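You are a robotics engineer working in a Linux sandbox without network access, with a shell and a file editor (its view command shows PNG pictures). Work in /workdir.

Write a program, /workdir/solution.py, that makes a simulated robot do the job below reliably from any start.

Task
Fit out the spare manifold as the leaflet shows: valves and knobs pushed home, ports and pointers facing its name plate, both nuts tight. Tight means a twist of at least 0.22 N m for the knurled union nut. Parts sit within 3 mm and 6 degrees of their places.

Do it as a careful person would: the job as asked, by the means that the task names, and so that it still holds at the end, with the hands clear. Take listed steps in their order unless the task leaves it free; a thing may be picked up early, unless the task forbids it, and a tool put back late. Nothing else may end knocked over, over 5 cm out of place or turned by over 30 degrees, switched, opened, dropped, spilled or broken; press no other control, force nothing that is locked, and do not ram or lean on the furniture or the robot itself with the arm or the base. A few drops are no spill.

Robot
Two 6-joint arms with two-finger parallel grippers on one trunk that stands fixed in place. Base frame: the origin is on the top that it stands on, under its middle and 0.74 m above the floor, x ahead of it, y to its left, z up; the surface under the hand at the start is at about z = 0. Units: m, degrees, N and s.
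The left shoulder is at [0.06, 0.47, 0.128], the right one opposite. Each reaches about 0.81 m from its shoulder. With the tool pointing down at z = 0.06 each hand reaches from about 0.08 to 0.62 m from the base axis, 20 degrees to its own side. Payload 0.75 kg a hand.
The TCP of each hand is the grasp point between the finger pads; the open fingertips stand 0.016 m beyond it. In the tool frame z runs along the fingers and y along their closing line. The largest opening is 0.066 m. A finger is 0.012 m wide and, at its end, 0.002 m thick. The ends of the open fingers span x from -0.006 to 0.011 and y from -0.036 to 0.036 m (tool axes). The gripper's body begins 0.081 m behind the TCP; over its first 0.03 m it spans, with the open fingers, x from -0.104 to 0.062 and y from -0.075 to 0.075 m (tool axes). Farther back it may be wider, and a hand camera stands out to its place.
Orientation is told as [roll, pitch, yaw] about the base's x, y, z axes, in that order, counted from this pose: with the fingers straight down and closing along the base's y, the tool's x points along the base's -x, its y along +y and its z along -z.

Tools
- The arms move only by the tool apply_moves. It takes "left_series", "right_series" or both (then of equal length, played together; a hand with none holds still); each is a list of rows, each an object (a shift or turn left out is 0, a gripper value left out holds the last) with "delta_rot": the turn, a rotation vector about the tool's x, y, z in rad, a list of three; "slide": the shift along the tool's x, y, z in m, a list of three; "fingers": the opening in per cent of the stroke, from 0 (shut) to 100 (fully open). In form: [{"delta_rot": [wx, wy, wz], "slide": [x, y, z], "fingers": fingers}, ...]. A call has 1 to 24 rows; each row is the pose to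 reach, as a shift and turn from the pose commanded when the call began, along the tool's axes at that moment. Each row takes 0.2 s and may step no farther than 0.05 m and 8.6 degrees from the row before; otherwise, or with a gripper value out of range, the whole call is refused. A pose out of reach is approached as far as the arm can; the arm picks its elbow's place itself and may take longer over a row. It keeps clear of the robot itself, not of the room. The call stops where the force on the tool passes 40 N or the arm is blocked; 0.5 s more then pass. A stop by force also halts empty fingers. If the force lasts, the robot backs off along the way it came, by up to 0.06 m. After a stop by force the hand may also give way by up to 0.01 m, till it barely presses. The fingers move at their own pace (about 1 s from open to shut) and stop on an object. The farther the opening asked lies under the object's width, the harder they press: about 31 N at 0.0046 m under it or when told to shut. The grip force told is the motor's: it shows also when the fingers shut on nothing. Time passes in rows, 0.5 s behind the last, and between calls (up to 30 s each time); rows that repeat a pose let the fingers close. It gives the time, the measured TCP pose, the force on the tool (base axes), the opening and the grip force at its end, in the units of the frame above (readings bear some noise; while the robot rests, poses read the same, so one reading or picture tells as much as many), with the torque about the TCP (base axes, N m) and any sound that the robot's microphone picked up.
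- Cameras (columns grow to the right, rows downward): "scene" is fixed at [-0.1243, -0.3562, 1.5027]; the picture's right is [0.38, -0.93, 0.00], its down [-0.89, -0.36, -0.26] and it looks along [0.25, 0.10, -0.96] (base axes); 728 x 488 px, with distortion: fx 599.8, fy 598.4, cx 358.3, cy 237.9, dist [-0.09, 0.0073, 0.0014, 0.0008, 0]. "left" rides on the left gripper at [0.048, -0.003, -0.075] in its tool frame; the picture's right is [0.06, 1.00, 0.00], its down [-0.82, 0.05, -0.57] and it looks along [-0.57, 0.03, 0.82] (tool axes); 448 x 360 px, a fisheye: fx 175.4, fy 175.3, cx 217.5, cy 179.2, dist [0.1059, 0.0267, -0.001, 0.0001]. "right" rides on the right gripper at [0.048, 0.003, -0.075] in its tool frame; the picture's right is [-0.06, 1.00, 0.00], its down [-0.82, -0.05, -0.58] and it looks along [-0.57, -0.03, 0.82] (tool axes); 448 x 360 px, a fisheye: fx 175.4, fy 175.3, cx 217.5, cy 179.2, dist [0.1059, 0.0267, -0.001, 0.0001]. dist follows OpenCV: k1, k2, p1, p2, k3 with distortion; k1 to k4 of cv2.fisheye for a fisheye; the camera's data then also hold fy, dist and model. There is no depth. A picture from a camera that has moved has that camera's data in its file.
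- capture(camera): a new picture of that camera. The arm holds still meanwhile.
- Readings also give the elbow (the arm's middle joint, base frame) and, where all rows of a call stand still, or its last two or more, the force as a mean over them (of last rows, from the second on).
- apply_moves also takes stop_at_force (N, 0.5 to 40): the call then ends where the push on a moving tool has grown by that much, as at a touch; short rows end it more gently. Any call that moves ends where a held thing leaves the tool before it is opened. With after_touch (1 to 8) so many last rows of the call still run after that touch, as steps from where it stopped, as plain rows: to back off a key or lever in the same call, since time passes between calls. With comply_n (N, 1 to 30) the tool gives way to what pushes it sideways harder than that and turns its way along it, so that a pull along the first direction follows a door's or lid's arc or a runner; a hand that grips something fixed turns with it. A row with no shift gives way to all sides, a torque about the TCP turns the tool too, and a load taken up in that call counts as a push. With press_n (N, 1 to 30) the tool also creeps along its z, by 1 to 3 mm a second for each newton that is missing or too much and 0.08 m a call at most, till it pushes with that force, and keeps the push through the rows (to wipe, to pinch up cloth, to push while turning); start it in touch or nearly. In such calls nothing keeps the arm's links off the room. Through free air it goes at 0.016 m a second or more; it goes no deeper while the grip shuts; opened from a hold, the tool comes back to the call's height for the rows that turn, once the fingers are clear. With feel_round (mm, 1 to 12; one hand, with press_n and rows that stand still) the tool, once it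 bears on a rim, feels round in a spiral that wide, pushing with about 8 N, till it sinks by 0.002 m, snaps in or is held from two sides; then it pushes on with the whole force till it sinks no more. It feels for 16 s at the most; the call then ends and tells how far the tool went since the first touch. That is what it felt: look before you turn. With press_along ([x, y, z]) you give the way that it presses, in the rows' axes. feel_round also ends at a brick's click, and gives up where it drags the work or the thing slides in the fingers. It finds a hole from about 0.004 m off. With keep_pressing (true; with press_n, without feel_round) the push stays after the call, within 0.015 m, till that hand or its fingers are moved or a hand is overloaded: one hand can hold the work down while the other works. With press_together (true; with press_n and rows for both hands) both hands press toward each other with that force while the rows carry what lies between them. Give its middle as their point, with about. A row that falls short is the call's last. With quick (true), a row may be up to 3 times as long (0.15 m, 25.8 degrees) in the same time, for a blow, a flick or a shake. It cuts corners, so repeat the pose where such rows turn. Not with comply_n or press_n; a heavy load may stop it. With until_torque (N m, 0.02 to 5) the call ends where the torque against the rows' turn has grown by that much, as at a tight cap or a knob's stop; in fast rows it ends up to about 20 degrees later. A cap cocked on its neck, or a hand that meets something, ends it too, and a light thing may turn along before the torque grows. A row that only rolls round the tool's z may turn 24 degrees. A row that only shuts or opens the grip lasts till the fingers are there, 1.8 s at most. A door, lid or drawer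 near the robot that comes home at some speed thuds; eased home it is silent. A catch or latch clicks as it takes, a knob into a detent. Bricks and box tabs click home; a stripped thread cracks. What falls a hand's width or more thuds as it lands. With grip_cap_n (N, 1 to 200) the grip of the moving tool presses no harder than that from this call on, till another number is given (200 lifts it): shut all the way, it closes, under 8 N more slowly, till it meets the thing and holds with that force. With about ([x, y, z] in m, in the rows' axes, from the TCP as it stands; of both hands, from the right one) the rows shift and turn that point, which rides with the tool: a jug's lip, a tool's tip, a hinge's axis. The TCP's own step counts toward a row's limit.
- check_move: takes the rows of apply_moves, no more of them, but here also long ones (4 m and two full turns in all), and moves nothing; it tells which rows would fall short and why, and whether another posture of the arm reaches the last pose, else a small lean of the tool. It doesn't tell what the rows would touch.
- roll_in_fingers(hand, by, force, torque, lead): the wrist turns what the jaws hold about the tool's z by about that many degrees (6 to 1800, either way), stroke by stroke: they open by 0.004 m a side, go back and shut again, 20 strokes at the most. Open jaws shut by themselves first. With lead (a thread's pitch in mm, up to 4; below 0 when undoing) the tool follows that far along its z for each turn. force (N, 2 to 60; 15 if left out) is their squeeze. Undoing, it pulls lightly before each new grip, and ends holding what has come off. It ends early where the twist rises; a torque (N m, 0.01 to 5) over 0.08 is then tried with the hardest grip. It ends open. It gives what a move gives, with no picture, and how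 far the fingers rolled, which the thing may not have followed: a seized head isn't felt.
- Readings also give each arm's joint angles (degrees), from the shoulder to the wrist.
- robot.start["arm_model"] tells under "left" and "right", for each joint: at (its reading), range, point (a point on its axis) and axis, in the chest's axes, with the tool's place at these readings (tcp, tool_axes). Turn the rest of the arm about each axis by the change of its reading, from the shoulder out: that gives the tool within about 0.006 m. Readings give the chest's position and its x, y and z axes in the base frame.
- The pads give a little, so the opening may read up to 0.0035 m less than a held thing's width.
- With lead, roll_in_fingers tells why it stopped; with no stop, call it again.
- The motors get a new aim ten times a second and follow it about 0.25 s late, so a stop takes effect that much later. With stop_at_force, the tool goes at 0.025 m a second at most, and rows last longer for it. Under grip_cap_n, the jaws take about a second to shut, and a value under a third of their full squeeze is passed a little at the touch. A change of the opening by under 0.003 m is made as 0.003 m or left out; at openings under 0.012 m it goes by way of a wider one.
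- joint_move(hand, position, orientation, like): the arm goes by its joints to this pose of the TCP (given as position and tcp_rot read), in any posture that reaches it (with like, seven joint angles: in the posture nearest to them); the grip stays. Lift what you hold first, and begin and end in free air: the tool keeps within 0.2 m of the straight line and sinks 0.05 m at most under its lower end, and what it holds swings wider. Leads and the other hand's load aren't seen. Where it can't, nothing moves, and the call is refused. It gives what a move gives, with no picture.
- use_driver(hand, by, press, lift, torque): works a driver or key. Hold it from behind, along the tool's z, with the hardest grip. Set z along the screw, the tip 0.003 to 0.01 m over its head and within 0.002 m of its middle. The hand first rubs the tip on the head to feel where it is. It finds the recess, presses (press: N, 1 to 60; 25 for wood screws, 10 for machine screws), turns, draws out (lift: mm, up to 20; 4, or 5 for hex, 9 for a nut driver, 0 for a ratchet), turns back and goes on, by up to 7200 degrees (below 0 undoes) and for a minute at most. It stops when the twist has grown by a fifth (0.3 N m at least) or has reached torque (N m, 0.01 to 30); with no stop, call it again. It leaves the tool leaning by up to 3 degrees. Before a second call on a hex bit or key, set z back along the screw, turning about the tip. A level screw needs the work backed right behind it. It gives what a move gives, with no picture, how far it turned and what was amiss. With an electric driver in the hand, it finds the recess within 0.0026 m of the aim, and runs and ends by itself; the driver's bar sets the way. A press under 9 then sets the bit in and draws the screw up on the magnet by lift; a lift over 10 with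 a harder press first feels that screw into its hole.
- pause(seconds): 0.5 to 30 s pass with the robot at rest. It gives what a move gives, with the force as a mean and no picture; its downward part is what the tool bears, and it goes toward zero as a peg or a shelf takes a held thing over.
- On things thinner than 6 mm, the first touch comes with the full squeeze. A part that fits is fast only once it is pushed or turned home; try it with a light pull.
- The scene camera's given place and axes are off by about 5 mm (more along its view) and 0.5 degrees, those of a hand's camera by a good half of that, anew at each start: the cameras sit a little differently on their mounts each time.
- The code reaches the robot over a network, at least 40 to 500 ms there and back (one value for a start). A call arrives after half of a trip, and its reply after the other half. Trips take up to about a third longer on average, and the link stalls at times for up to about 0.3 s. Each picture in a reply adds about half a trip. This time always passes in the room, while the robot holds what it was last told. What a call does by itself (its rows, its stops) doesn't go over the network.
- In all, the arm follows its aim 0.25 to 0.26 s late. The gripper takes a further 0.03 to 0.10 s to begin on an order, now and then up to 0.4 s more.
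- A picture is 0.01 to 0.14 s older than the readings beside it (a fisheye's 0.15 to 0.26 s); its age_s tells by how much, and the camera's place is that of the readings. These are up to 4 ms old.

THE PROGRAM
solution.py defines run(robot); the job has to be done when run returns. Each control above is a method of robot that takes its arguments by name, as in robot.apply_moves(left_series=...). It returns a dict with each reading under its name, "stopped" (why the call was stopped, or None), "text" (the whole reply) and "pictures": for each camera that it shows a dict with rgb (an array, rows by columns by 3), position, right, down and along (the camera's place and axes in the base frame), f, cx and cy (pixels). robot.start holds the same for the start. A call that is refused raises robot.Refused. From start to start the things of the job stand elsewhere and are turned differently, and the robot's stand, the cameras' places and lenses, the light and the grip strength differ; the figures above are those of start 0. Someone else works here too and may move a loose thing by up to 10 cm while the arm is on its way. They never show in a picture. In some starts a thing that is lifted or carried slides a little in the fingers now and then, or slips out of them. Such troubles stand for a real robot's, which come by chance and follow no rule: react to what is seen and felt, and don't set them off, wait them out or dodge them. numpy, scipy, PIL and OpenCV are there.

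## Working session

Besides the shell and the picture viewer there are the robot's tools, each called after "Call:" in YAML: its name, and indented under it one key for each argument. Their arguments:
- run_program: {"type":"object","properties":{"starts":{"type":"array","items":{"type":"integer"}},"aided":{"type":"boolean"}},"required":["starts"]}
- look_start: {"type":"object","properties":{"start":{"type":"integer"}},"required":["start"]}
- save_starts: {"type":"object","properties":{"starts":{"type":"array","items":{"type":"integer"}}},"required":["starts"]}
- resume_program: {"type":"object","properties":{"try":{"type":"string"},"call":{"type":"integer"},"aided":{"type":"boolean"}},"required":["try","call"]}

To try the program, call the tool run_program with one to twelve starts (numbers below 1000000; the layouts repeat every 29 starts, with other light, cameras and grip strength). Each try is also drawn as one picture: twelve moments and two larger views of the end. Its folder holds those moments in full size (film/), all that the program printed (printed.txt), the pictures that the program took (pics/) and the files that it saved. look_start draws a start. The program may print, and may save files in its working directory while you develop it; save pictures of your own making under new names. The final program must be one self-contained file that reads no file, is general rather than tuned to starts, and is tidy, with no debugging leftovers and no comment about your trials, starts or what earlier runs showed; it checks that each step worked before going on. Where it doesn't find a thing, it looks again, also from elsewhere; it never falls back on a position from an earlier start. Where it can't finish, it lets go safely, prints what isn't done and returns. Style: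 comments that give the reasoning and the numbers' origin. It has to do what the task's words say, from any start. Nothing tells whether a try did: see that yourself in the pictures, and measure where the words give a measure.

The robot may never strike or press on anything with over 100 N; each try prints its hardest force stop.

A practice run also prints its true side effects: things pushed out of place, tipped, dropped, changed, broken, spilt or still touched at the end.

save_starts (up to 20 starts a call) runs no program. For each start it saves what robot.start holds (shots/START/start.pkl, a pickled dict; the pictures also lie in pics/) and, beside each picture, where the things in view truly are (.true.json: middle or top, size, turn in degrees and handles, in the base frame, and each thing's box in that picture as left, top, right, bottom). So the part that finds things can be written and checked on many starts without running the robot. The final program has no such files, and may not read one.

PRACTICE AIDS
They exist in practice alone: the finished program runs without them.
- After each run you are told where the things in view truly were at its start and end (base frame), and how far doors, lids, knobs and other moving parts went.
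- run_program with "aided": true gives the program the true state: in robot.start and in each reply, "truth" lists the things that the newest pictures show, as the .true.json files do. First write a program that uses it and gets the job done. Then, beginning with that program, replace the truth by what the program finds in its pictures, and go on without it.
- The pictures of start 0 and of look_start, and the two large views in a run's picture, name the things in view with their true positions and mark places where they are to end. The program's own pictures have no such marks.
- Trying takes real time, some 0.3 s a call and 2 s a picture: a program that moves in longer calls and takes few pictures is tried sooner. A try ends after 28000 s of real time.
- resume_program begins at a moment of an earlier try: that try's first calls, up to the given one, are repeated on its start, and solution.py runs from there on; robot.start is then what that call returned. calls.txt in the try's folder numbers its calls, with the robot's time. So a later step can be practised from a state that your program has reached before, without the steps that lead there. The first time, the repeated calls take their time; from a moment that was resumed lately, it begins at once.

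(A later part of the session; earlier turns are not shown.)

```bash
cd /workdir; cat src/j_*.py; cat src/l_*.py
```

```text
# ---------------------------------------------------------------------------------------------
# Handling a part: taking it, seeing how it sits in the fingers, and setting it down.
# ---------------------------------------------------------------------------------------------

HOVER = 14 * MM                                # a carried part stops this far above its first touch
# Where a part catches on a rim, it is tried again so far off (mm): along the line of sight, on which its place is least sure, and across.
OFFSETS = [(0, 0), (0, 0), (1.5, 0), (-1.5, 0), (0, 1.5), (0, -1.5), (3, 0), (-3, 0)]


def lose(room, part):
    """The part isn't where it was thought to be: look for it round there."""
    room.forget(part)
    room.searches = 0
    search_near(room, part.middle)
    raise Trouble(f'a {part.kind} was not where it had been seen')


def review(room, view, part):
    """Someone may have moved a part: see that those round this one are still there."""
    for other in room.parts:
        if other is not part and norm(other.middle - part.middle) < 0.15 and has_gone([view], other, room.things(other)):
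            lose(room, other)


def inspect(room, part, unlike=()):
    """Look at a loose part closely, and take over how it really lies. It gets a second look
    from another side if it shows poorly, has given trouble, or is a nut that doesn't seem to stand upright."""
    view = room.look_at(part.middle, 0.17, unlike=unlike, slant=25 * DEG)
    if view is None:
        return []
    views, others = [view, *unlike], room.things(part)
    seen = recognise(views, [], others, part)
    if (sureness(seen) < 1 or part.troubles or part.kind == 'nut' and seen.pose[2, 2] < 0.9) and not unlike:
        return inspect(room, part, views)
    if sureness(seen) < 0.7:
        lose(room, part)
    part.pose = bedded(seen, view.eye, others)
    review(room, view, part)
    return views


def opening_for(arm, tool, width, things):
    """The widest opening round a part of that width that leaves the fingers as much room as a narrow one."""
    openings = width + np.linspace(WIDE, NARROW, 5)
    q = arm.solve(tool @ shift(z=-np.array([0.004, 0.015, 0.03])))
    spare = np.array([arm.room_at(q, opening, things).min() for opening in openings])
    return openings[np.argmax(spare >= min(spare[-1], 5 * MM) - 0.2 * MM)]


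def close_in(arm, tool, back):
    """From so far back along its z, bring the tool to that pose; where something is in the way, back out."""
    arm.settle(tool @ shift(z=-back), 2.5 * MM, 2)
    arm.settle(tool, 1.5 * MM, 3, pace=8 * MM)
    if arm.miss(tool) > 3.5 * MM:
        arm.adrift = True
        arm.line(tool @ shift(z=-BACK))
        raise Trouble('the fingers met something')


def let_go(arm, opening):
    arm.grip(opening)
    arm.line(arm.tool @ shift(z=-BACK), pace=12 * MM, rest=1)


def holds_well(arm, kind, grasp):
    """The pads give by up to 3.5 mm, so a part that reads narrower has tipped between them.
    As much again is allowed for a valve's rubber and a knob's bevel."""
    return -(3.5 if is_round(kind) else 7) * MM < arm.width - grasp['width'] < 4 * MM


def take(room, arm, part, grasp, views):
    """Grip the part and lift it. The last look, along the fingers, leaves little of the arm's errors between hand and part."""
    others = room.things(part)
    opening = opening_for(arm, part.pose @ grasp['pose'], grasp['width'], others)
    room.travel(arm, arm.solve(part.pose @ grasp['pose'] @ shift(z=-BACK)), opening, rest=1)
    view = room.look(arm)
    # A sight from above tells height and tilt poorly, so those are mostly kept.
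    seen = refit([view], refit([view, *views], part, others, (2, 2, 0.7), (2, 2, 5)), others, (1.5, 1.5, 0.4), (1, 1, 2))
    if sureness(seen) < 0.6:
        lose(room, part)
    part.pose, tool = seen.pose, seen.pose @ grasp['pose']
    if arm.room_at(arm.solve(tool), opening, others) < 0.5 * MM:      # keep the fingertips off what it lies on
        tool = tool @ shift(z=-1.5 * MM)
    part.failed.append(tool[:3, :3])           # till it has worked
    close_in(arm, tool, 0.032)
    arm.grip(0)
    if not holds_well(arm, part.kind, grasp):
        let_go(arm, max(opening, arm.width + NARROW))
        raise Trouble(f'the fingers did not close on the {part.kind} as planned')
    room.parts.remove(part)
    arm.load, arm.grasp, arm.sight, part.failed = part, grasp, None, []
    part.pose = inv(arm.tool) @ part.pose
    arm.line(shift(z=LIFT) @ arm.tool, pace=10 * MM, rest=1)
    measure_load(room, arm)


def check_load(room, arm):
    if not holds_well(arm, arm.load.kind, arm.grasp):
        arm.grip(0)                            # empty fingers may still be on their way
    if arm.width < 2 * MM:
        room.fallen, arm.load, room.searches = arm.load.at(arm.tool @ arm.load.pose), None, 0
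        raise Trouble(f'a {room.fallen.kind} slipped out of the fingers')


def present_grasp(arm):
    return grasp_table(inv(arm.load.pose)[None], arm.grasp['width'], arm.grasp['band'])


def has_slid(old, new, part, elsewhere):
    """Whether the part's edges in the old view have left their pixels in the new one, as they would with the part elsewhere.
    The camera rides with the hand, so this holds whatever the light and the background do."""
    edges = Edges(old, part)
    before, strength = edges.search(1.5, count=1)
    edges.view = new
    after, still = edges.search(2.5)
    telling = strength[:, 0] * (abs(edges.jacobian @ step_between(part.pose, elsewhere.pose)) > 1.2)
    return telling @ (still * (abs(after - before) < 0.5)).max(1) < 0.3 * telling.sum()     # 0.6 stay on a part at rest


def measure_load(room, arm):
    """See how the part sits in the fingers; tells whether that is known."""
    check_load(room, arm)
    view, load, things = room.look(arm), arm.load, room.things()
    # The pads centre the band and set the axis square to the closing line; it may slide and pivot between them.
    band = load.pose @ arm.grasp['band']
    middle, axis = band[:3, 3] * (1, 0, 1), unit(band[:3, 2] * (1, 0, 1))
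    pads = arm.tool @ pose(np.c_[np.cross(EY, axis), EY, axis], middle)
    guess = load.at(arm.tool @ pose(swing(band[:3, 2], axis) @ band[:3, :3], middle) @ inv(arm.grasp['band']))
    between_pads = inv(guess.pose) @ pads
    if load.kind == 'valve':                   # the grip flattens its rubber by up to 5 mm; the pads give by 0.9 mm
        share = min((arm.width + 0.9 * MM) / arm.grasp['width'], 1)
        guess.shape = Squashed(load.shape, between_pads[:3, 3], between_pads[:3, 1], share)
    # Only a knob's pointer shows its roll; a valve's port is mostly behind a finger.
    roll = 2 if load.kind == 'knob' else 0.2

    def fitted(start, prior, mm, degrees):
        stiffness = known_to((mm, 0.3, mm), (1.5, degrees, roll * degrees), inv(between_pads))
        return rated([view], fit([view], start, stiffness, (10, 6, 3, 2), things, prior.pose), things)

    def swung(degrees):
        prior = guess.at(pads @ pitch(degrees * DEG) @ inv(between_pads))
        starts = sweep([view], prior, pads, spread_of((5, 0.3, 5), (1, 15, 8 * roll)), things)
        return [fitted(start, prior, 6, 15) for start in starts[:3]]

    near, slid = fitted(guess, guess, 2, 3), swung(0)
    if max(map(sureness, [near, *slid])) < (0.25 if load.kind == 'nipple' else 0.8):       # bare steel never shows well
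        slid += [part for degrees in (-75, -50, -25, 25, 50, 75) for part in swung(degrees)]
    # A fit counts by the edge points that bear it out, less 2 % for each mm of slide that it stands for.
    seen = max([near, *slid], key=lambda part: part.quality * part.count
               / (1 + 0.05 * (part is not near) + 0.02 * norm(part.skin - guess.skin).mean() / MM))
    # The first sight, against the bare bench, is the best; it is kept till the part has slid.
    if arm.sight:
        arm.sight.pose = view.pose
    if sureness(seen) > 0.8 and (arm.sight is None or has_slid(arm.sight, view, guess, seen)):
        load.pose, arm.sight = inv(arm.tool) @ seen.pose, view
    # A part in its place scores 0.2 even against a background of its own shade.
    return arm.sight is view or sureness(near) > 0.15


def hover(room, arm, goals):
    """Bring the held part over the best of the goals and see it there; gives that goal.
    If it sits so deep in the fingers that they would touch first, it may be let go 3 mm higher."""
    things, chosen = room.things(), None
    for _ in range(4):
        exact, higher = (goals.rate(arm, present_grasp(arm), things, up)[:, 0] for up in (0, 3 * MM))
        costs = np.minimum(exact, higher + 4)
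        if np.isinf(costs.min(initial=np.inf)):
            break
        if chosen is not None and np.isfinite(costs[chosen]):
            return goals.poses[chosen]
        chosen = costs.argmin()
        room.travel(arm, arm.solve(shift(z=goals.entry + HOVER) @ goals.poses[chosen] @ inv(arm.load.pose)), rest=1)
        measure_load(room, arm)
    raise Trouble(f'the {arm.load.kind} sits in the fingers so that it cannot be set down there')


def sink(arm, tool, entry):
    """Lower the tool towards that pose in short steps; gives how far above it the tool ends. It presses
    with about 0.7 N for each mm that it is held up, and some 8 N take a part over a chamfer."""
    for height in np.append(np.arange(entry - 5 * MM, 2 * MM, -7 * MM), -0.5 * MM):
        if arm.line(shift(z=height) @ tool, pace=4 * MM) or arm.tool[2, 3] - tool[2, 3] > height + 8 * MM:
            break
    # The bores of valves and knobs narrow at a ledge, 6 mm short of where the part rests. It is felt past that.
    for spiral in (3, 4):
        if not is_round(arm.load.kind) and 3 * MM < arm.tool[2, 3] - tool[2, 3] < entry - 3 * MM:
            arm.send([arm.aim] * 3, press_n=6, feel_round=spiral, press_along=(-arm.tool[2, :3]).tolist())
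    return arm.tool[2, 3] - tool[2, 3]


def put(room, arm, goals):
    """Set the held part down at the best of the goals and let go; on the bench any touch will do."""
    part = arm.load
    for along, across in OFFSETS:
        goal = hover(room, arm, goals)
        if goals.entry:
            arm.settle(shift(z=goals.entry + 5 * MM) @ goal @ inv(part.pose), 1.2 * MM, 3, rest=1)
            if not (measure_load(room, arm) and holds_well(arm, part.kind, arm.grasp)):
                raise Trouble(f'the {part.kind} has tipped between the fingers')
        sight = yaw(heading((goal - arm.tool @ arm.mount)[:3, 3]))
        tool = shift(*apply(sight, (along * MM, across * MM, 0))) @ goal @ inv(part.pose)
        arm.settle(shift(z=goals.entry + 4 * MM) @ tool, 1.5 * MM, 2)
        if (short := sink(arm, tool, goals.entry)) < goals.play:
            break
        arm.line(shift(z=goals.entry + HOVER) @ tool, pace=8 * MM)
    else:
        raise Trouble(f'the {part.kind} did not go down into its place')
    check_load(room, arm)
    opening = opening_for(arm, tool, arm.grasp['width'], room.things())
    arm.load, part.pose = None, shift(z=short) @ goal
    room.parts.append(part)
    let_go(arm, opening)
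def wind_up(room):
    """Put down whatever is still held, and take the hands clear."""
    for arm in room.arms:
        if arm.load:
            put(room, arm, free_places(room, arm.load.kind, room.things()))
    if room.working:
        room.park(room.working)


def take_stock(room):
    views = survey(room)
    find_scenery(room, views)
    search(room, views)


def run(robot):
    room, seats = Room(robot), make_seats()
    if attempt(room, 'Survey', take_stock):
        work(room, seats)
        for _ in range(3):                     # turning a valve back drags its knob, so a mending is checked in its turn
            attempt(room, 'Last check', check_again, seats)
            if all(seat.done for seat in seats):
                break
            work(room, seats)
    any(attempt(room, 'Winding up', wind_up) for _ in range(3))
    left = [seat.name for seat in seats if not seat.done]
    print(f'Not done: {", ".join(left)}' if left else 'The manifold is fitted out.')
```

```bash
cd /workdir; cat src/h_*.py; cat src/i_*.py
```

```text
# ---------------------------------------------------------------------------------------------
# The survey: where the manifold stands, how far the arms' readings are off, and what lies around.
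# ---------------------------------------------------------------------------------------------

def find_manifold(view):
    """The manifold in the scene camera's picture; it is searched across all that both hands can reach."""
    fitted = []
    for x, y in itertools.product((0.24, 0.32), np.arange(-0.3, 0.3, 0.06)):
        guess = MANIFOLD.at(shift(x, y))
        if view.shows(view.project(guess.middle)):
            guess = sweep([view], guess, guess.pose, spread_of((28, 24, 12), (0.3, 0.3, 4)), count=1000)[0]
            fitted.append(fit([view], guess, known_to((30, 30, 8), (0.4, 0.4, 5)), (4, 2, 2)))
    return best_of(fitted)


def find_bench(room):
    """Park the arms, find the manifold and set up the bench frame; gives the scene camera's view."""
    for arm in room.arms:
        arm.jump_to(PARKED)
    for _ in range(3):
        room.link.call('pause', seconds=0.5)
        view = View(room.link.picture('scene'))
        view.arms = [arm.body(with_hand=True) for arm in room.arms]
        seen = find_manifold(view)
        if seen.share > 0.45:
            break
    else:
        raise Trouble('the manifold was not found')
    base = inv(shift(*seen.pose[:2, 3]) @ yaw(heading(seen.pose[:3, 0])))
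    for arm in room.arms:
        arm.base = base
    view.pose = inv(seen.pose) @ view.pose
    view.arms = [arm.body(with_hand=True) for arm in room.arms]
    mast = Thing('mast', Shape(20).lathe([(50, 0), (50, 45), (36, 70), (36, 900)]), base)
    room.fixed = [MANIFOLD, mast] + [arm.foot() for arm in room.arms]
    return view


def calibration_views(room, arm):
    """Look at the manifold's nearer half from five sides."""
    views = []
    for y, slant in ((0.1, 0), (0.14, 30), (0.05, 30), (0.12, 40), (0.08, 20)):
        view = room.look_at(np.array([0, arm.side * y, 0.09]), 0.22, [arm], views, slant * DEG)
        views += [view] if view else []
    return views


def bench_views(room, arm, distance, xs, ys, slant=0.0):
    """Look down on this arm's side of the bench, patch by patch in a zigzag."""
    views = []
    for column, y in enumerate(np.array(ys) * arm.side):
        for x in xs[::(-1) ** column]:
            point = np.array([x, y, 0])
            ways = [norm(point - a.shoulder[:3, 3]) for a in (arm, room.other(arm))]
            tall = [thing for thing in room.fixed if thing.kind in ('mast', 'arm', 'leaflet')]
            if (y or ways[0] <= ways[1]) and gaps(point + 0.015 * EZ, tall) > 0:
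                views.append(room.look_at(point, distance, [arm], slant=slant))
    return [view for view in views if view]


def survey(room):
    views = [find_bench(room)]
    # Nothing on the bench reaches up to the hands if they keep out of this, even 30 mm off their readings.
    unexplored = Shape().bulk((-400, -900, 0), (600, 1200, 160)).bulk((280, -900, 0), (600, 1200, 300))
    room.fixed.append(Thing('unexplored', unexplored, np.eye(4)))
    for arm in room.arms:
        own = calibration_views(room, arm) + bench_views(room, arm, 0.3, (-0.19, 0, 0.17), (0, 0.22, 0.44))
        for view in own:
            arm.place_camera(view)
        views += own
    room.fixed.pop()
    return views


def find_scenery(room, views):
    """Boards, leaflets and the like, each fitted to the four views that show most of it.
    Their long edges fit at many places, so each patch of 30 by 20 mm is searched by itself."""
    for thing, (x, y, degrees) in make_scenery():
        shown = sorted(views, key=lambda view: -len(Edges(view, thing, room.fixed, gap=7.0).points))[:4]
        fitted = []
        for patch in itertools.product(np.arange(-x, x + 1, 30) * MM, np.arange(-y, y + 1, 20) * MM):
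            guess = thing.at(shift(*patch) @ thing.pose)
            guess = sweep(shown, guess, shift(*guess.middle), spread_of((13, 8, 0.5), (0.1, 0.1, degrees)), room.fixed, 2000)[0]
            fitted.append(fit(shown, guess, loosely(guess, (8, 8, 1.5), (0.3, 0.3, 3)), (5, 3, 2), room.fixed))
        if best_of(fitted).share > 0.4:
            room.fixed.append(best_of(fitted))


def missing(room, kinds=COUNTS):
    """Those of the kinds of which not all parts are known."""
    known = [part.kind for part in room.parts + [arm.load for arm in room.arms if arm.load]]
    return [kind for kind in kinds if known.count(kind) < COUNTS[kind]]


def close_views(room, point, distance, count):
    views = []
    for slant in (10, 30, 30)[:count]:
        view = room.look_at(point, distance, unlike=views, slant=slant * DEG)
        views += [view] if view else []
    return views


def search(room, views, low=(-0.32, -0.6), high=(0.38, 0.62)):
    """Find the missing parts in that area of these views; a doubtful place is looked at more closely."""
    for part in room.parts[:]:                 # what has moved one part may have moved others
        if has_gone(views, part, room.things(part)):
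            room.forget(part)
    maps = {}

    def accept(part, least):
        if sureness(part) > least and missing(room, [part.kind]) and possible(part, room.things()):
            room.parts.append(part)
            room.lost = [lost for lost in room.lost if missing(room, [lost.kind])
                         and (lost.kind != part.kind or norm(lost.middle - part.middle) > 0.02)]
            for bench in maps.values():
                bench.erase(part)
            return True
        return False

    for kinds in (['valve'], ['nut'], ['knob'], ['plug', 'ring'], ['nipple']):
        again = [recognise(views, [], room.things(), lost) for lost in room.lost if lost.kind in kinds]
        doubtful = [(part, []) for part in again if not accept(part, 1)]
        for n, level in enumerate(LEVELS):
            if not missing(room, kinds):
                break
            if level not in maps:
                maps[level] = BenchMap(views, low, high, level, room.things())
            for guesses in maps[level].guesses(missing(room, kinds)):
                part = recognise(views, guesses, room.things())
                if not accept(part, 1):
                    doubtful.append((part, guesses))
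                if not missing(room, kinds) or len(doubtful) >= 5 * (n + 1):
                    break
        for part, guesses in sorted(doubtful, key=lambda pair: -sureness(pair[0]))[:4]:
            if missing(room, kinds) and sureness(part) > 0.4 and possible(part, room.things()):
                close = close_views(room, part.middle, 0.19, 2)
                accept(recognise(close, guesses, room.things(), part), 0.85)


def search_near(room, point):
    """Look for missing parts round this place; one that someone has moved is within 0.1 m."""
    height = 0.15 * (abs(point[0]) < 0.05 and abs(point[1]) < 0.2)       # the bench under the manifold can't be aimed at
    views = close_views(room, np.r_[point[:2], height], 0.25 - 0.8 * height, 3)
    search(room, views, point[:2] - 0.17, point[:2] + 0.17)


def search_again(room):
    """Go over the whole bench anew, each time from other places and at another slant."""
    dx, dy, slant = ((0, 0.1, 0), (0.06, 0, 12), (-0.03, 0.05, 24), (0.03, 0.14, 18), (0, 0, 36))[room.searches]
    room.searches += 1
    xs, ys = np.array([-0.24, -0.09, 0.09, 0.24]) + dx, np.array([0, 0.18, 0.36]) + dy
    arms = sorted(room.arms, key=lambda arm: arm is not room.working)
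    search(room, [view for arm in arms for view in bench_views(room, arm, 0.25, xs, ys, slant * DEG)])
# ---------------------------------------------------------------------------------------------
# Planning: which hand takes a part, by which grasp, and where it sets it down.
# ---------------------------------------------------------------------------------------------

BACK, LIFT = 0.055, 0.05                       # the hand comes and goes along its z; a part is lifted straight up
NARROW, WIDE = 8 * MM, 16 * MM                 # how much wider than the part the fingers open
# The round bands by which a part can be held, in mm: place along its axis (or another), width, how
# far the fingertips reach past that axis; and a cost for those that hold it less well.
BANDS = {'ring': [(0, 26, 3.5, 0), (0, 26, 2.5, 0.8)], 'nut': [(15, 40, 8, 0), (17, 40, 4, 1), (10, 40, 4, 1)],
         'plug': [(25, 13.9, 8, 0), (25, 13.9, 4.5, 0.6), (33, 13.9, 4.5, 1.2)],
         'nipple': [(25, 13.4, 8, 0), (25, 13.4, 4.5, 0.6), (32, 13, 4.5, 1.2)],
         'valve': [(14, 30, 8, 0), (7, 30, 7, 0.6), (14, 30, 3.5, 1), (70, 30, 7, 0.8), (44, 28, 7, 1.5, SIDE_PORT)],
         'knob': [(7, 28.8, 5.5, 0), (7, 28.8, 3.5, 1), (-12, 9.5, 4.5, 1.5)]}
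GRASP = np.dtype([('pose', float, (4, 4)), ('band', float, (4, 4)), ('width', float), ('cost', float)])
TURNS = np.arange(-165, 181, 15) * DEG


def grasp_table(poses, width, band=np.eye(4), cost=0.0):
    """Grasps as records: the tool's and the band's poses in the part's axes, the band's width, and the cost."""
    table = np.zeros(len(poses), GRASP)
    table['pose'], table['band'], table['width'], table['cost'] = poses, band, width, cost
    return table


@functools.cache
def grasps_of(kind):
    """The fingers close across a band, from any side and at any lean to its axis, wherever they clear the part itself."""
    side, lean = (a.ravel() for a in np.meshgrid(TURNS, TURNS))
    part, tables = [Thing(kind, SHAPES[kind], np.eye(4))], []
    for height, width, reach, cost, *axis in BANDS[kind]:
        band = (axis[0] if axis else np.eye(4)) @ shift(z=height * MM)
        poses = band @ yaw(side) @ pitch(np.pi + lean) @ shift(-PAD_X * MM, 0, (reach - TIP_Z) * MM)
        # A lean above 0 puts the camera on the side of the part's foot, where it sees less of the seat.
        table = grasp_table(poses, width * MM, band, cost + 0.3 * ramp(abs(lean), 0, np.pi / 2) * (1 + (lean > 0)))
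        for wider, back, least in ((0, 0, -0.3), (NARROW, 0, 2), (NARROW, 12, 2), (NARROW, 24, 2)):
            hand = np.vstack([fingers_at(width * MM + wider), BODY])
            table = table[gaps(placed(table['pose'] @ shift(z=-back * MM), hand), part, bench=False).min(1) > least * MM]
        tables.append(table)
    return np.concatenate(tables)


def hold_costs(arm, poses, grasps, things, lift=LIFT):
    """What it costs to hold a part at each of the poses (rows) by each of the grasps (columns); inf where it can't be."""
    tools = (poses[:, None] @ grasps['pose']).reshape(-1, 4, 4)
    widths = np.tile(grasps['width'], len(poses)) + NARROW
    cost = np.full(len(tools), np.inf)
    downward = np.flatnonzero(tools[:, 2, 2] < 0.05)
    for some in np.array_split(downward, len(downward) // 400 + 1):
        q = arm.solve(tools[some])
        some, q = some[joint_margin(q) > 0], q[joint_margin(q) > 0]
        some = some[arm.room_at(q, widths[some], things) > 0.3 * MM]
        # The way in along the tool's z, and the way up.
        way = np.concatenate([tools[some, None] @ shift(z=-BACK * np.array([0.07, 0.25, 0.6, 1])),
                              shift(z=lift * np.array([0.4, 1])) @ tools[some, None]], 1)
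        q = arm.solve(way)
        spare = arm.room_at(q, widths[some, None], things).min(1)
        smooth = np.ptp(q, axis=1).max(1) < 40 * DEG
        total = strain(q).max(1) + 4 * ramp(spare, 9 * MM, 0) ** 2 + 0.6 * ramp(tools[some, 2, 2], -1, 0)
        total += 3 * ramp(arm.leeway(q[:, 0]), 15 * MM, 0)
        cost[some] = np.where(smooth & (spare > 0.3 * MM), total, np.inf)
    return cost.reshape(len(poses), len(grasps))


def holds_of(room, part, things):
    """Each arm with the best grasps by which it can take the part, the taking added to their cost."""
    holds = []
    for arm in room.arms:
        grasps = grasps_of(part.kind).copy()
        grasps['cost'] += hold_costs(arm, part.pose[None], grasps, things)[0]
        for R in part.failed:
            alike = np.trace(R.T @ part.pose[:3, :3] @ grasps['pose'][:, :3, :3], axis1=1, axis2=2)
            grasps['cost'] += 2 * ramp(alike, 2, 2.9)                # from 60 down to 18 degrees apart
        grasps = grasps[np.argsort(grasps['cost'])[:150]]
        holds.append((arm, grasps[np.isfinite(grasps['cost'])]))
    return holds


def taking_cost(holds, rank=0):
    """The cost of the best grasp, or of the one that has so many better ones."""
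    return np.sort(np.concatenate([np.full(rank + 1, np.inf), *(grasps['cost'] for _, grasps in holds)]))[rank]


class Goals:
    """Poses at which a part is to be let go, each with a cost. On a seat, it first touches
    higher up by entry, and has gone in far enough when it is no higher than by play."""

    def __init__(self, poses, costs, entry=0.0, play=np.inf):
        self.poses, self.costs, self.entry, self.play = poses, costs, entry, play

    def rate(self, arm, grasps, things, higher=0.0):
        return hold_costs(arm, shift(z=higher) @ self.poses, grasps, things, self.entry + 0.018) + self.costs[:, None] + grasps['cost']


class Plan:
    def __init__(self, cost=np.inf, arm=None, grasp=None, goals=None):
        self.cost, self.arm, self.grasp, self.goals = cost, arm, grasp, goals


def cheapest(plans):
    return min(plans, key=lambda plan: plan.cost, default=Plan())


def direct_plan(room, holds, goals, things):
    """The best way to one of the goals; holds lists the arms, each with the grasps that it could have."""
    plans = []
    for arm, grasps in holds:
        costs = goals.rate(arm, grasps, things).min(0, initial=np.inf)
        if len(costs):
            plans.append(Plan(costs.min() + 0.3 * (arm is not room.working), arm, grasps[costs.argmin()], goals))
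    return cheapest(plans)


def free_places(room, kind, things, count=300):
    """Random places on the bare bench where such a part could be put down; half of them lie where both hands reach."""
    ways = [(rest @ yaw(roll * is_round(kind)), cost) for rest, cost in RESTS[kind] if np.isfinite(cost) for roll in TURNS]
    # As a last resort, a part that has slid is lowered from straight above, as far as it or the fingers allow.
    ways += [(shift(z=gap) @ grounded(arm.load.at(pitch(np.pi) @ arm.load.pose)), 30 + 300 * gap)
             for arm in room.arms if arm.load for gap in (0, 6 * MM, 16 * MM)] * len(TURNS)
    poses, costs = (np.array(column) for column in zip(*(ways[i] for i in room.random.integers(len(ways), size=4 * count))))
    # The bench ends 0.3 m in front of the manifold.
    x, y, turned = room.random.uniform((-0.2, -0.42, -np.pi), (0.2, 0.42, np.pi), (4 * count, 3)).T
    y[::2] = y[::2] / 3 + room.arms[0].base[1, 3]
    poses = shift(x, y) @ yaw(turned) @ poses
    outline = placed(poses, SHAPES[kind].skin[::3, :3]) * (1, 1, 0)
    spare = np.minimum(*(gaps(outline + z * EZ, things, bench=False).min(1) for z in (3 * MM, 30 * MM)))
    free = np.flatnonzero(spare > 10 * MM)[:count]
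    return Goals(poses[free], costs[free] + ramp(spare[free], 20 * MM, 10 * MM))


def staging_plan(room, kind, holds, goals, things):
    """The best way to put a part down so that it can be taken on to the goals, by either hand and a new grasp."""
    places = free_places(room, kind, things)
    there = np.min([places.rate(arm, grasps, things).min(1, initial=np.inf) for arm, grasps in holds], 0)
    shoulder = min((arm.shoulder[:3, 3] for arm in room.arms), key=lambda at: norm(at - goals.poses[0, :3, 3]))
    too_far = 20 * np.maximum(norm(places.poses[:, :3, 3] - shoulder) - 0.52, 0)
    best = np.argsort(there + too_far)[:min(np.isfinite(there).sum(), 40)]
    onward = [15 + too_far[best]]                # where no grasp leads on, it has at least come nearer
    for arm in room.arms:
        take = hold_costs(arm, places.poses[best], grasps_of(kind), things)
        used = np.flatnonzero(np.isfinite(take).any(0))
        onward.append((take[:, used] + goals.rate(arm, grasps_of(kind)[used], things).min(0)).min(1, initial=np.inf))
    # Each further grasp is one more chance of a slip.
    return direct_plan(room, holds, Goals(places.poses[best], places.costs[best] + np.min(onward, 0) + 2), things)


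def plan_for(room, kind, holds, goals, things):
    plan = direct_plan(room, holds, goals, things)
    return plan if plan.cost < 6 else cheapest([plan, staging_plan(room, kind, holds, goals, things)])
```

```bash
cd /workdir; cat src/g_*.py; cat src/c_*.py
```

```text
# ---------------------------------------------------------------------------------------------
# Finding loose parts: guesses from a map of the bench, then a fit of each guess to the pictures.
# ---------------------------------------------------------------------------------------------

COUNTS = {'valve': 4, 'nut': 2, 'knob': 4, 'plug': 1, 'ring': 2, 'nipple': 1}
SURE = {'valve': 0.5, 'nut': 0.42, 'knob': 0.33, 'plug': 0.48, 'ring': 0.42, 'nipple': 0.46}
CELL = 2 * MM                                  # of the map
LEVELS = (12 * MM, 40 * MM)                    # the middles of lying parts, and of standing or raised ones


def grounded(part):
    """The part's pose with its middle over the origin and its lowest point on the bench."""
    return shift(*-part.middle[:2], -apply(part.pose, part.shape.marks[:, :3])[:, 2].min()) @ part.pose


def resting(kind, tilt, roll):
    """An upright knob rests on its head, with its stem in a hole."""
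    T = grounded(Thing(kind, SHAPES[kind], pitch(tilt * DEG) @ yaw(roll * DEG)))
    return shift(z=-STEM_LENGTH * MM * (kind == 'knob' and not tilt)) @ T


# The ways in which each part can rest: its axis' tilt and its roll about that axis, in degrees,
# and what it costs to put it down so, since it might roll or topple.
RESTS = {kind: [(resting(kind, tilt, roll), cost) for tilt, roll, cost in ways] for kind, ways in {
    'ring': [(0, 0, 0)], 'plug': [(0, 0, 0), (101, 0, 1.5)], 'nipple': [(0, 0, 0), (101, 0, 1.5)],
    'nut': [(0, 0, 0), (90, 0, 3), (180, 0, np.inf)],
    'valve': [(90, 90, 0), (90, -90, 0), (0, 0, np.inf), (180, 0, np.inf)],
    'knob': [(90, 62, 0), (90, -62, 0), (90, 180, np.inf), (180, 0, np.inf), (0, 0, np.inf)]}.items()}


def is_round(kind):
    return kind not in ('valve', 'knob')


@functools.cache
def templates(kind):
    """For each rest and every 15 degrees: the pose, and for each paint a kernel that matches it on the map."""
    shape = SHAPES[kind]
    half = int(norm(shape.bounds[1]) / CELL) + 4
    cells = np.dstack([*np.mgrid[-half:half + 1, -half:half + 1] * CELL, np.zeros((2 * half + 1,) * 2)])
    made = []
    for rest, _ in RESTS[kind]:
        eye = apply(inv(rest), EZ)
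        seen = shape.paints_seen(eye, unit(apply(inv(rest), cells.reshape(-1, 3)) - eye)).reshape(cells.shape[:2])
        kernels = {}
        for paint in set(seen[seen > STEEL]) or {STEEL}:
            inside = (seen == paint).astype(np.float32)
            around = cv2.dilate(inside, cv2.getStructuringElement(cv2.MORPH_ELLIPSE, (9, 9)))
            around -= cv2.dilate(inside, np.ones((3, 3)))
            # The knob's small pointer shows less surely than its body.
            weight = 1 if kind != 'knob' else 0.35 if paint == RED else 0.65
            kernels[paint] = weight * (inside / inside.sum() - around / around.sum())
        for degrees in range(0, 1 if is_round(kind) and abs(rest[2, 2]) > 0.99 else 360, 15):
            M = cv2.getRotationMatrix2D((half, half), degrees, 1)
            made.append((yaw(degrees * DEG) @ rest, {paint: cv2.warpAffine(k, M, k.shape) for paint, k in kernels.items()}))
    return made


def open_to_level(view, level, things):
    """1 for the pixels whose rays come down to that level unhindered."""
    rows, columns = view.clear.shape
    uv = np.dstack(np.meshgrid(np.arange(1.5, columns, 4), np.arange(1.5, rows, 4)))
    rays = view.rays(uv.reshape(-1, 2))
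    depths = first_hits([*things, *view.arms], view.eye, rays, 2 * MM)
    free = view.eye[2] + np.minimum(depths, 9) * rays[:, 2] < level
    return view.clear * cv2.resize(free.reshape(uv.shape[:2]).astype(np.uint8), (columns, rows), interpolation=cv2.INTER_NEAREST)


def widened(mask, cells):
    return cv2.dilate(mask.astype(np.uint8), cv2.getStructuringElement(cv2.MORPH_ELLIPSE, (2 * cells + 1,) * 2)) > 0


class BenchMap:
    """The paints of several views, laid onto one level; the layer for steel holds fine contrast."""

    def __init__(self, views, low, high, level, things):
        x, y = np.meshgrid(*(np.arange(a, b, CELL) for a, b in zip(low, high)), indexing='ij')
        self.points = np.dstack([x, y, np.full(x.shape, level)]).astype(np.float32)
        self.paints, self.seen = np.zeros((5, *x.shape), np.float32), np.zeros(x.shape, np.float32)
        for view in views:
            sight = self.points - view.eye.astype(np.float32)
            squares = np.einsum('ijk,ijk->ij', sight, sight)
            steep = np.nonzero((sight[..., 2] ** 2 > 0.3 * squares) & (sight @ view.pose[:3, 2] > 0))
            uv = view.project(self.points[steep])
            # Near and steep views count most; the latter show a tall thing where it stands.
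            weight = sample(open_to_level(view, level, things), uv, cv2.INTER_NEAREST) * (sight[steep][:, 2] ** 2 / squares[steep]) ** 3
            weight *= (view.focal[0] / 500) ** 2 / squares[steep]
            gx, gy, gain = view.slopes()
            contrast = np.sqrt((gx * gx + gy * gy) @ np.full(3, 1 / 3, np.float32)) * gain
            steel = ramp(contrast, 3, 10) * cv2.erode(view.paints[STEEL], np.ones((5, 5)))
            for layer, image in zip(self.paints, (steel, *view.paints[1:])):
                layer[steep] += weight * sample(image, uv) / 255
            self.seen[steep] += weight
        self.paints /= self.seen + 0.01
        # The outlines of the known things have contrast too; the manifold's plate has lettering, and is dark itself.
        outlines = self.cells(np.vstack([apply(thing.pose, thing.shape.marks[:, :3]) for thing in things if thing.kind == 'board']
                                        + [np.zeros((0, 3))]))
        plate = (abs(x) < 0.047) & (abs(y) < 0.198)
        self.paints[STEEL, widened(outlines, 3) | widened(self.seen < 0.01, 5) | widened(plate, 2)] = 0
        self.paints[DARK, plate] *= level > LEVELS[0]
        self.taken = np.zeros(x.shape, bool)
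        for thing in things:
            if thing.kind in SHAPES:
                self.erase(thing)

    def cells(self, points):
        """A mask of the cells under these points."""
        edges = (np.arange(n + 1) * CELL + low - CELL / 2 for n, low in zip(self.seen.shape, self.points[0, 0]))
        return np.histogram2d(points[:, 0], points[:, 1], list(edges))[0] > 0

    def erase(self, part):
        covered = widened(self.cells(part.skin), 3)
        self.taken |= covered
        self.paints[STEEL, widened(covered, 3)] = 0
        for paint in set(part.shape.skin[:, 3].astype(int)):
            self.paints[paint, covered] = 0

    def guesses(self, kinds):
        """The places that look most like one of those parts, one by one; for each, a few unlike poses."""
        made = [(kind, *template) for kind in kinds for template in templates(kind)]
        scores = [sum(cv2.filter2D(self.paints[paint], -1, kernel) for paint, kernel in kernels.items()).astype(np.float16)
                  for _, _, kernels in made]
        best = np.zeros(self.seen.shape, np.float32)
        for score in scores:
            np.maximum(best, score, out=best)
        while (best := best * ~self.taken).max() > 0.1:          # parts score from 0.15 on
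            i, j = np.unravel_index(best.argmax(), best.shape)
            near = np.s_[max(i - 4, 0):i + 5, max(j - 4, 0):j + 5]
            found = []
            for k in np.argsort([-score[near].max() for score in scores]):
                kind, T = made[k][0], shift(*self.points[near].reshape(-1, 3)[scores[k][near].argmax(), :2]) @ made[k][1]
                axes, like = [2] if is_round(kind) else [0, 2], [guess.pose for guess in found if guess.kind == kind]
                # A standing part is always worth a try: seen from the side, it is smeared on the map.
                if (len(like) < 4 or abs(T[2, 2]) > 0.99 and is_round(kind)) and all(
                        angle_between(T[:3, axes].T, other[:3, axes].T).max() > 35 * DEG for other in like):
                    found.append(Thing(kind, SHAPES[kind], T))
            yield found
            cv2.circle(best, (int(j), int(i)), 14 if 'valve' in kinds else 10, 0, -1)


def visible(view, part, others):
    """The share of the part that nothing hides from the view."""
    points = part.skin[::5]
    shown = view.shows(view.project(points)) & ((points - view.eye) @ view.pose[:3, 2] > 0)
    return np.mean(shown & ~hidden([*others, *view.arms], view.eye, points)) if shown.any() else 0.0


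def sharpest(views, part, others, count=3):
    """The views that show the part largest and most of it."""
    sizes = [view.focal[0] / norm(part.middle - view.eye) for view in views]
    rated = [(size * visible(view, part, others) ** 2, view) for size, view in zip(sizes, views) if size > 350]
    rated.sort(key=lambda pair: -pair[0])
    return [view for rating, view in rated[:count] if rating > max(150, 0.4 * rated[0][0])]


def colour_match(view, part, others):
    """How well the paints in and round the part's outline agree with the picture (0 to 1)."""
    corners = view.project(part.skin)
    low, high = corners.min(0) - 5, corners.max(0) + 5
    step = max(1.0, (high - low).max() / 40)
    uv = np.dstack(np.meshgrid(*(np.arange(a, b, step) for a, b in zip(low, high))))
    rays = view.rays(uv.reshape(-1, 2))
    seen = part.shape.paints_seen(apply(inv(part.pose), view.eye), rays @ part.pose[:3, :3]).reshape(uv.shape[:2])
    depths = first_hits([*others, *view.arms], view.eye, rays, MM).reshape(seen.shape)
    usable = view.shows(uv) & (depths > norm(part.middle - view.eye))
    # Beside the part, a paint may as well belong to a neighbour.
    beside = cv2.dilate((seen >= 0).astype(np.uint8), np.ones((7, 7))) > 0
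    beside &= (seen >= 0) | (view.eye[2] + np.minimum(depths, 9) * rays[:, 2].reshape(seen.shape) < 0)
    agree, total = 0.0, 1e-6
    for paint in set(seen[seen > STEEL]) or {STEEL}:
        shown, meant = view.paint_at(paint, uv), seen == paint
        area = usable & (meant if paint == STEEL else beside)
        # A ring's steel middle is all that tells it from a plug's flange.
        bare = 1 - ramp(shown[area & (seen == STEEL) & ~meant].sum() / ((area & (seen == STEEL)).sum() + 1), 0.4, 0.9)
        agree, total = agree + bare * shown[area & meant].sum(), total + np.maximum(shown, meant)[area].sum()
    return agree / total


def rated(views, part, others):
    """The fitted part with its quality: how well both its edges and its paints match the views."""
    part.quality = part.share * np.mean([colour_match(view, part, others) for view in views] or [0])
    return part


def refit(views, part, others, mm, degrees, reaches=(6, 3, 2)):
    """The part fitted to the views, from a pose that is known so well."""
    rolled = np.diag(spread_of(0, (0, 0, 15 * (part.kind == 'knob'))) ** 2)
    stiffness = np.linalg.inv(np.linalg.inv(loosely(part, mm, degrees)) + rolled)
    part = rated(views, fit(views, part, stiffness, reaches, others), others)
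    if part.kind == 'ring' and part.pose[2, 2] < 0:            # both its sides are alike
        part.pose = part.pose @ pitch(np.pi)
    return part


def floors(part, things):
    """The heights of the bench, board or block under points all over the part."""
    heights = np.arange(0, 0.032, 0.5 * MM)
    solid = gaps(part.skin[::4, None] * (1, 1, 0) + heights[:, None] * EZ, [t for t in things if t.kind not in SHAPES]) < 0
    return np.where(solid[:, -1], 0, (solid * heights).max(1))


def at_rest(part, things):
    """The part in the nearest of its rests, on the bench or on the board or block that lies under most of it."""
    up = part.pose[2, :3]
    rests = np.array([rest for rest, _ in RESTS[part.kind]])
    # A knob lies at any roll at which its pointer keeps off the bench.
    if is_round(part.kind) or part.kind == 'knob' and up[0] > -0.45:
        rests = rests @ yaw(heading(rests[:, 2]) - heading(up))
    rest = rests[np.argmax(rests[:, 2, :3] @ up)]
    rested = part.at(pose(part.pose[:3, :3] @ swing(rest[2, :3], up), rest[2, 3] * EZ))
    rested.pose[:2, 3] = (part.middle - rested.middle)[:2]
    rested.pose[2, 3] += np.median(floors(rested, things))
    return rested


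def bedded(part, eye, things):
    """The part's pose, moved along the sight from that eye till it neither floats nor is sunk into what it lies on.
    A sight tells the distance to some 5 mm; more than 8 mm is no error, as with a knob's stem in a hole."""
    sunk, floats = floors(part, things).min() - part.skin[:, 2].min(), gaps(part.skin, things).min()
    rise, sight = sunk * (0 < sunk < 8 * MM) - floats * (0 < floats < 8 * MM), eye - part.middle
    return shift(*sight * rise / sight[2]) @ part.pose


def sureness(part):
    """1 for a fit that is just good enough to be trusted."""
    return part.quality / SURE[part.kind]


def shaken(views, guess, others):
    """Fits that begin well away from the guess."""
    tries = sweep(views, guess, shift(*guess.middle), spread_of((7, 7, 3), 16), others, 2000) if views else []
    return [refit(views, part, others, 4, 10, (4, 3, 2)) for part in tries[:3]]


def recognise(views, guesses, others, earlier=None):
    """The best fit of the guesses, which all lie at one place, and of an earlier fit."""
    guesses = [at_rest(guess, others) for guess in guesses + [earlier] * bool(earlier)]
    views = sharpest(views, earlier or guesses[0], others)
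    fitted = []

    def add_resting(part):
        fitted.append(refit(views, at_rest(part, others), others, (5, 5, 1), (2, 2, 12)))

    def add_leaning(part):
        """Only a part that touches something, or was put so, can be out of its rests; such a fit has to be clearly the better one."""
        if part is earlier or gaps(part.skin, others, bench=False).min() < 4 * MM:
            fitted.append(refit(views, part, others, 4, 10))
            fitted[-1].quality *= 0.95

    def best():
        return max(fitted, key=lambda part: sureness(part) * possible(part, others))

    for guess in guesses:
        add_resting(guess)
    for part in [best()] + [earlier] * bool(earlier):
        add_leaning(part)
    for guess in [None, *guesses, None]:
        if 0.3 < sureness(best()) < 1.05:
            for part in shaken(views, guess or best(), others):
                add_resting(part)
                add_leaning(part)
    if best().kind == 'nut':                   # only the size of the hole tells its ends apart
        over = best().at(best().pose @ shift(z=2 * SHAPES['nut'].bounds[0][2]) @ pitch(np.pi))
        add_resting(over)
        add_leaning(over)
    return best()


def on_bench(part):
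    """The middle of a valve that stands on the block is 68 mm up; that of a seated ring, 92 mm."""
    return part.middle[2] < 0.075


def has_gone(views, part, others):
    """Whether a part on the bench is missing from views that are near enough and would show it whole."""
    views = [view for view in views if norm(part.middle - view.eye) < 0.35 and visible(view, part, others) > 0.9]
    views = sharpest(views, part, others)
    return on_bench(part) and bool(views) and sureness(refit(views, part, others, 3, 5)) < 0.45


def possible(part, others):
    """Whether the part, as fitted, keeps out of the bench and the others; a knob's stem may stand in a hole."""
    if not on_bench(part):                     # on the manifold, unlike parts go into and over each other
        return all(norm(other.middle - part.middle) > 0.02 for other in others if other.kind == part.kind)
    if gaps(part.middle, [other for other in others if other.kind in SHAPES], bench=False) < 0:
        return False
    solid = part.shape.skin[:, 2] >= 0 if part.kind == 'knob' else slice(None)
    depths = np.minimum(gaps(part.skin, others, bench=False), part.skin[:, 2] + 2 * MM)[solid]
    return np.mean(depths < -2 * MM) < 0.12
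# ---------------------------------------------------------------------------------------------
# The things of the job, in mm, as measured in close pictures. The bench frame has its origin
# under the middle of the manifold, y along it to the left, and the name plate towards -x.
# ---------------------------------------------------------------------------------------------

PORT_Y, PORT_TOP = 162.1, 90.0
SPIGOT_YS, COLLAR_TOP = (96, 32, -32, -96), 65.7
VALVE_LENGTH, STEM_LENGTH, HEAD_HEIGHT = 78, 21, 17.9
SIDE_PORT = shift(z=38 * MM) @ pitch(63.1 * DEG)      # a valve's, in its own axes; it slants up towards +x


def make_manifold():
    s = Shape(1.5).box((-44.3, -195.3, 0), (44.3, 195.3, 5.2), DARK).rectangle((-41.3, -65.1), (-28.7, 65.1), 5.6)
    s.lathe([(19.8, -187.5), (23.9, -182.4), (23.9, 182.4), (19.8, 187.5)], (0, 0, 38), about(0, -np.pi / 2))
    for side in (1, -1):
        s.box((-28, side * 129.2 - 8.2, 5.2), (28, side * 129.2 + 8.2, 35.5), DARK)
        at = (0, side * PORT_Y, 0)
        s.lathe([(13.7, 50), (13.7, 74.6), (14, 74.6), (14, PORT_TOP)], at).circle(9.2, PORT_TOP, at)
        s.circle(2.7, 5.2, (34, side * 183.2, 0)).circle(2.7, 5.2, (-34, side * 183.2, 0))     # screws
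    for y in SPIGOT_YS:
        s.lathe([(10.55, 50), (10.55, COLLAR_TOP), (6.27, COLLAR_TOP), (6.27, 85.5), (4.2, 88.3)], (0, y, 0))
    return s


def make_parts():
    ring = Shape(0.7).lathe([(7, -6), (7.6, -5.4), (7.6, 5.4), (7, 6)]).circle(5.7, 6).circle(5.7, -6, normals=((0, -1),) * 2)
    ring.lathe([(9, -2.5), (11.6, -2), (13, -0.6), (13, 0.6), (11.6, 2), (9, 2.5)], paint=RED)
    plug = Shape(0.7).lathe([(13.5, 0), (13.5, 5.9), (6.95, 5.9), (6.95, 39), (6, 40)], paint=RED)
    barbs = [(6.8, 15), (6.2, 22), (6.8, 22), (6.2, 29), (6.8, 29), (5.9, 40)]
    nipple = Shape(0.7).lathe([(13.5, 0), (13.5, 5.8), (6.8, 5.8), *barbs]).circle(3.7, 40)
    nut = Shape(0.7).lathe([(20, 0), (20, 23), (18, 25)], paint=BLUE).circle(8.5, 25, paint=BLUE)
    nut.circle(14.5, 0, normals=((0, -1),) * 2, paint=BLUE)
    valve = Shape(1).lathe([(15, 0), (15, VALVE_LENGTH)], paint=DARK)
    valve.lathe([(14, 0), (14, 51.9)], SIDE_PORT[:3, 3] / MM, SIDE_PORT[:3, :3], DARK)
    knob = Shape(0.7).lathe([(3.8, -STEM_LENGTH), (4.8, -20), (4.8, 0), (14.55, 0), (14.55, 12.7), (10.1, HEAD_HEIGHT)], paint=CREAM)
    knob.box((10, -2.9, 1.5), (25.5, 2.9, 16.8), RED)                               # the pointer, towards +x
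    return {'ring': ring, 'plug': plug, 'nipple': nipple, 'nut': nut, 'valve': valve, 'knob': knob}


def make_scenery():
    """What else stands on the bench, each with how far it is searched to either side from there (mm in x and y, degrees)."""
    fittings = Shape(2).box((-125, -62, 0), (125, 62, 6)).box((23, -54.5, 6), (114, 54.5, 28.5))
    for y in (30, -30):
        fittings.lathe([(12, 6), (12, 15)], (-6, y, 0))
    pins = Shape(2).box((-110, -80, 0), (110, 80, 6))
    for x, y in itertools.product((-72, 28), (36, -36)):
        pins.lathe([(6, 6), (6, 21.5)], (x, y, 0))
    trap = Shape(2).box((-50, -86, 0), (50, 86, 6), DARK).box((-12, -58, 103), (12, 58, 115)).bulk((-36, -78, 6), (36, 78, 45))
    trap.bulk((-30, -50, 45), (30, 50, 100))
    for y in (44, -44):
        trap.lathe([(15, 115), (15, 133)], (0, y, 0), paint=DARK)
    # A leaflet's own z is its sheet's normal; the sheet leans back by 36 degrees over a stand.
    leaflet = Shape(3).rectangle((0, -210), (297, 210), 0).bulk((0, -210, -160), (327, 210, -0.5))
    leaning = pitch(-54 * DEG)
    return [(Thing('board', fittings, shift(0.055, 0.29)), (30, 40, 6)),
            (Thing('board', pins, shift(0.07, -0.32)), (90, 60, 15)),
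            (Thing('cartridge', Shape(1.5).lathe([(20, 0), (20, 55)]), shift(0, 0.42)), (15, 30, 1)),
            (Thing('trap', trap, shift(0, 0.57)), (15, 30, 4)),
            (Thing('leaflet', leaflet, shift(0.235, -0.01) @ leaning), (0, 160, 2.5)),
            (Thing('leaflet', leaflet, shift(0.24, 0.57) @ leaning), (0, 60, 2.5))]


MANIFOLD, SHAPES = Thing('manifold', make_manifold(), np.eye(4)), make_parts()
```

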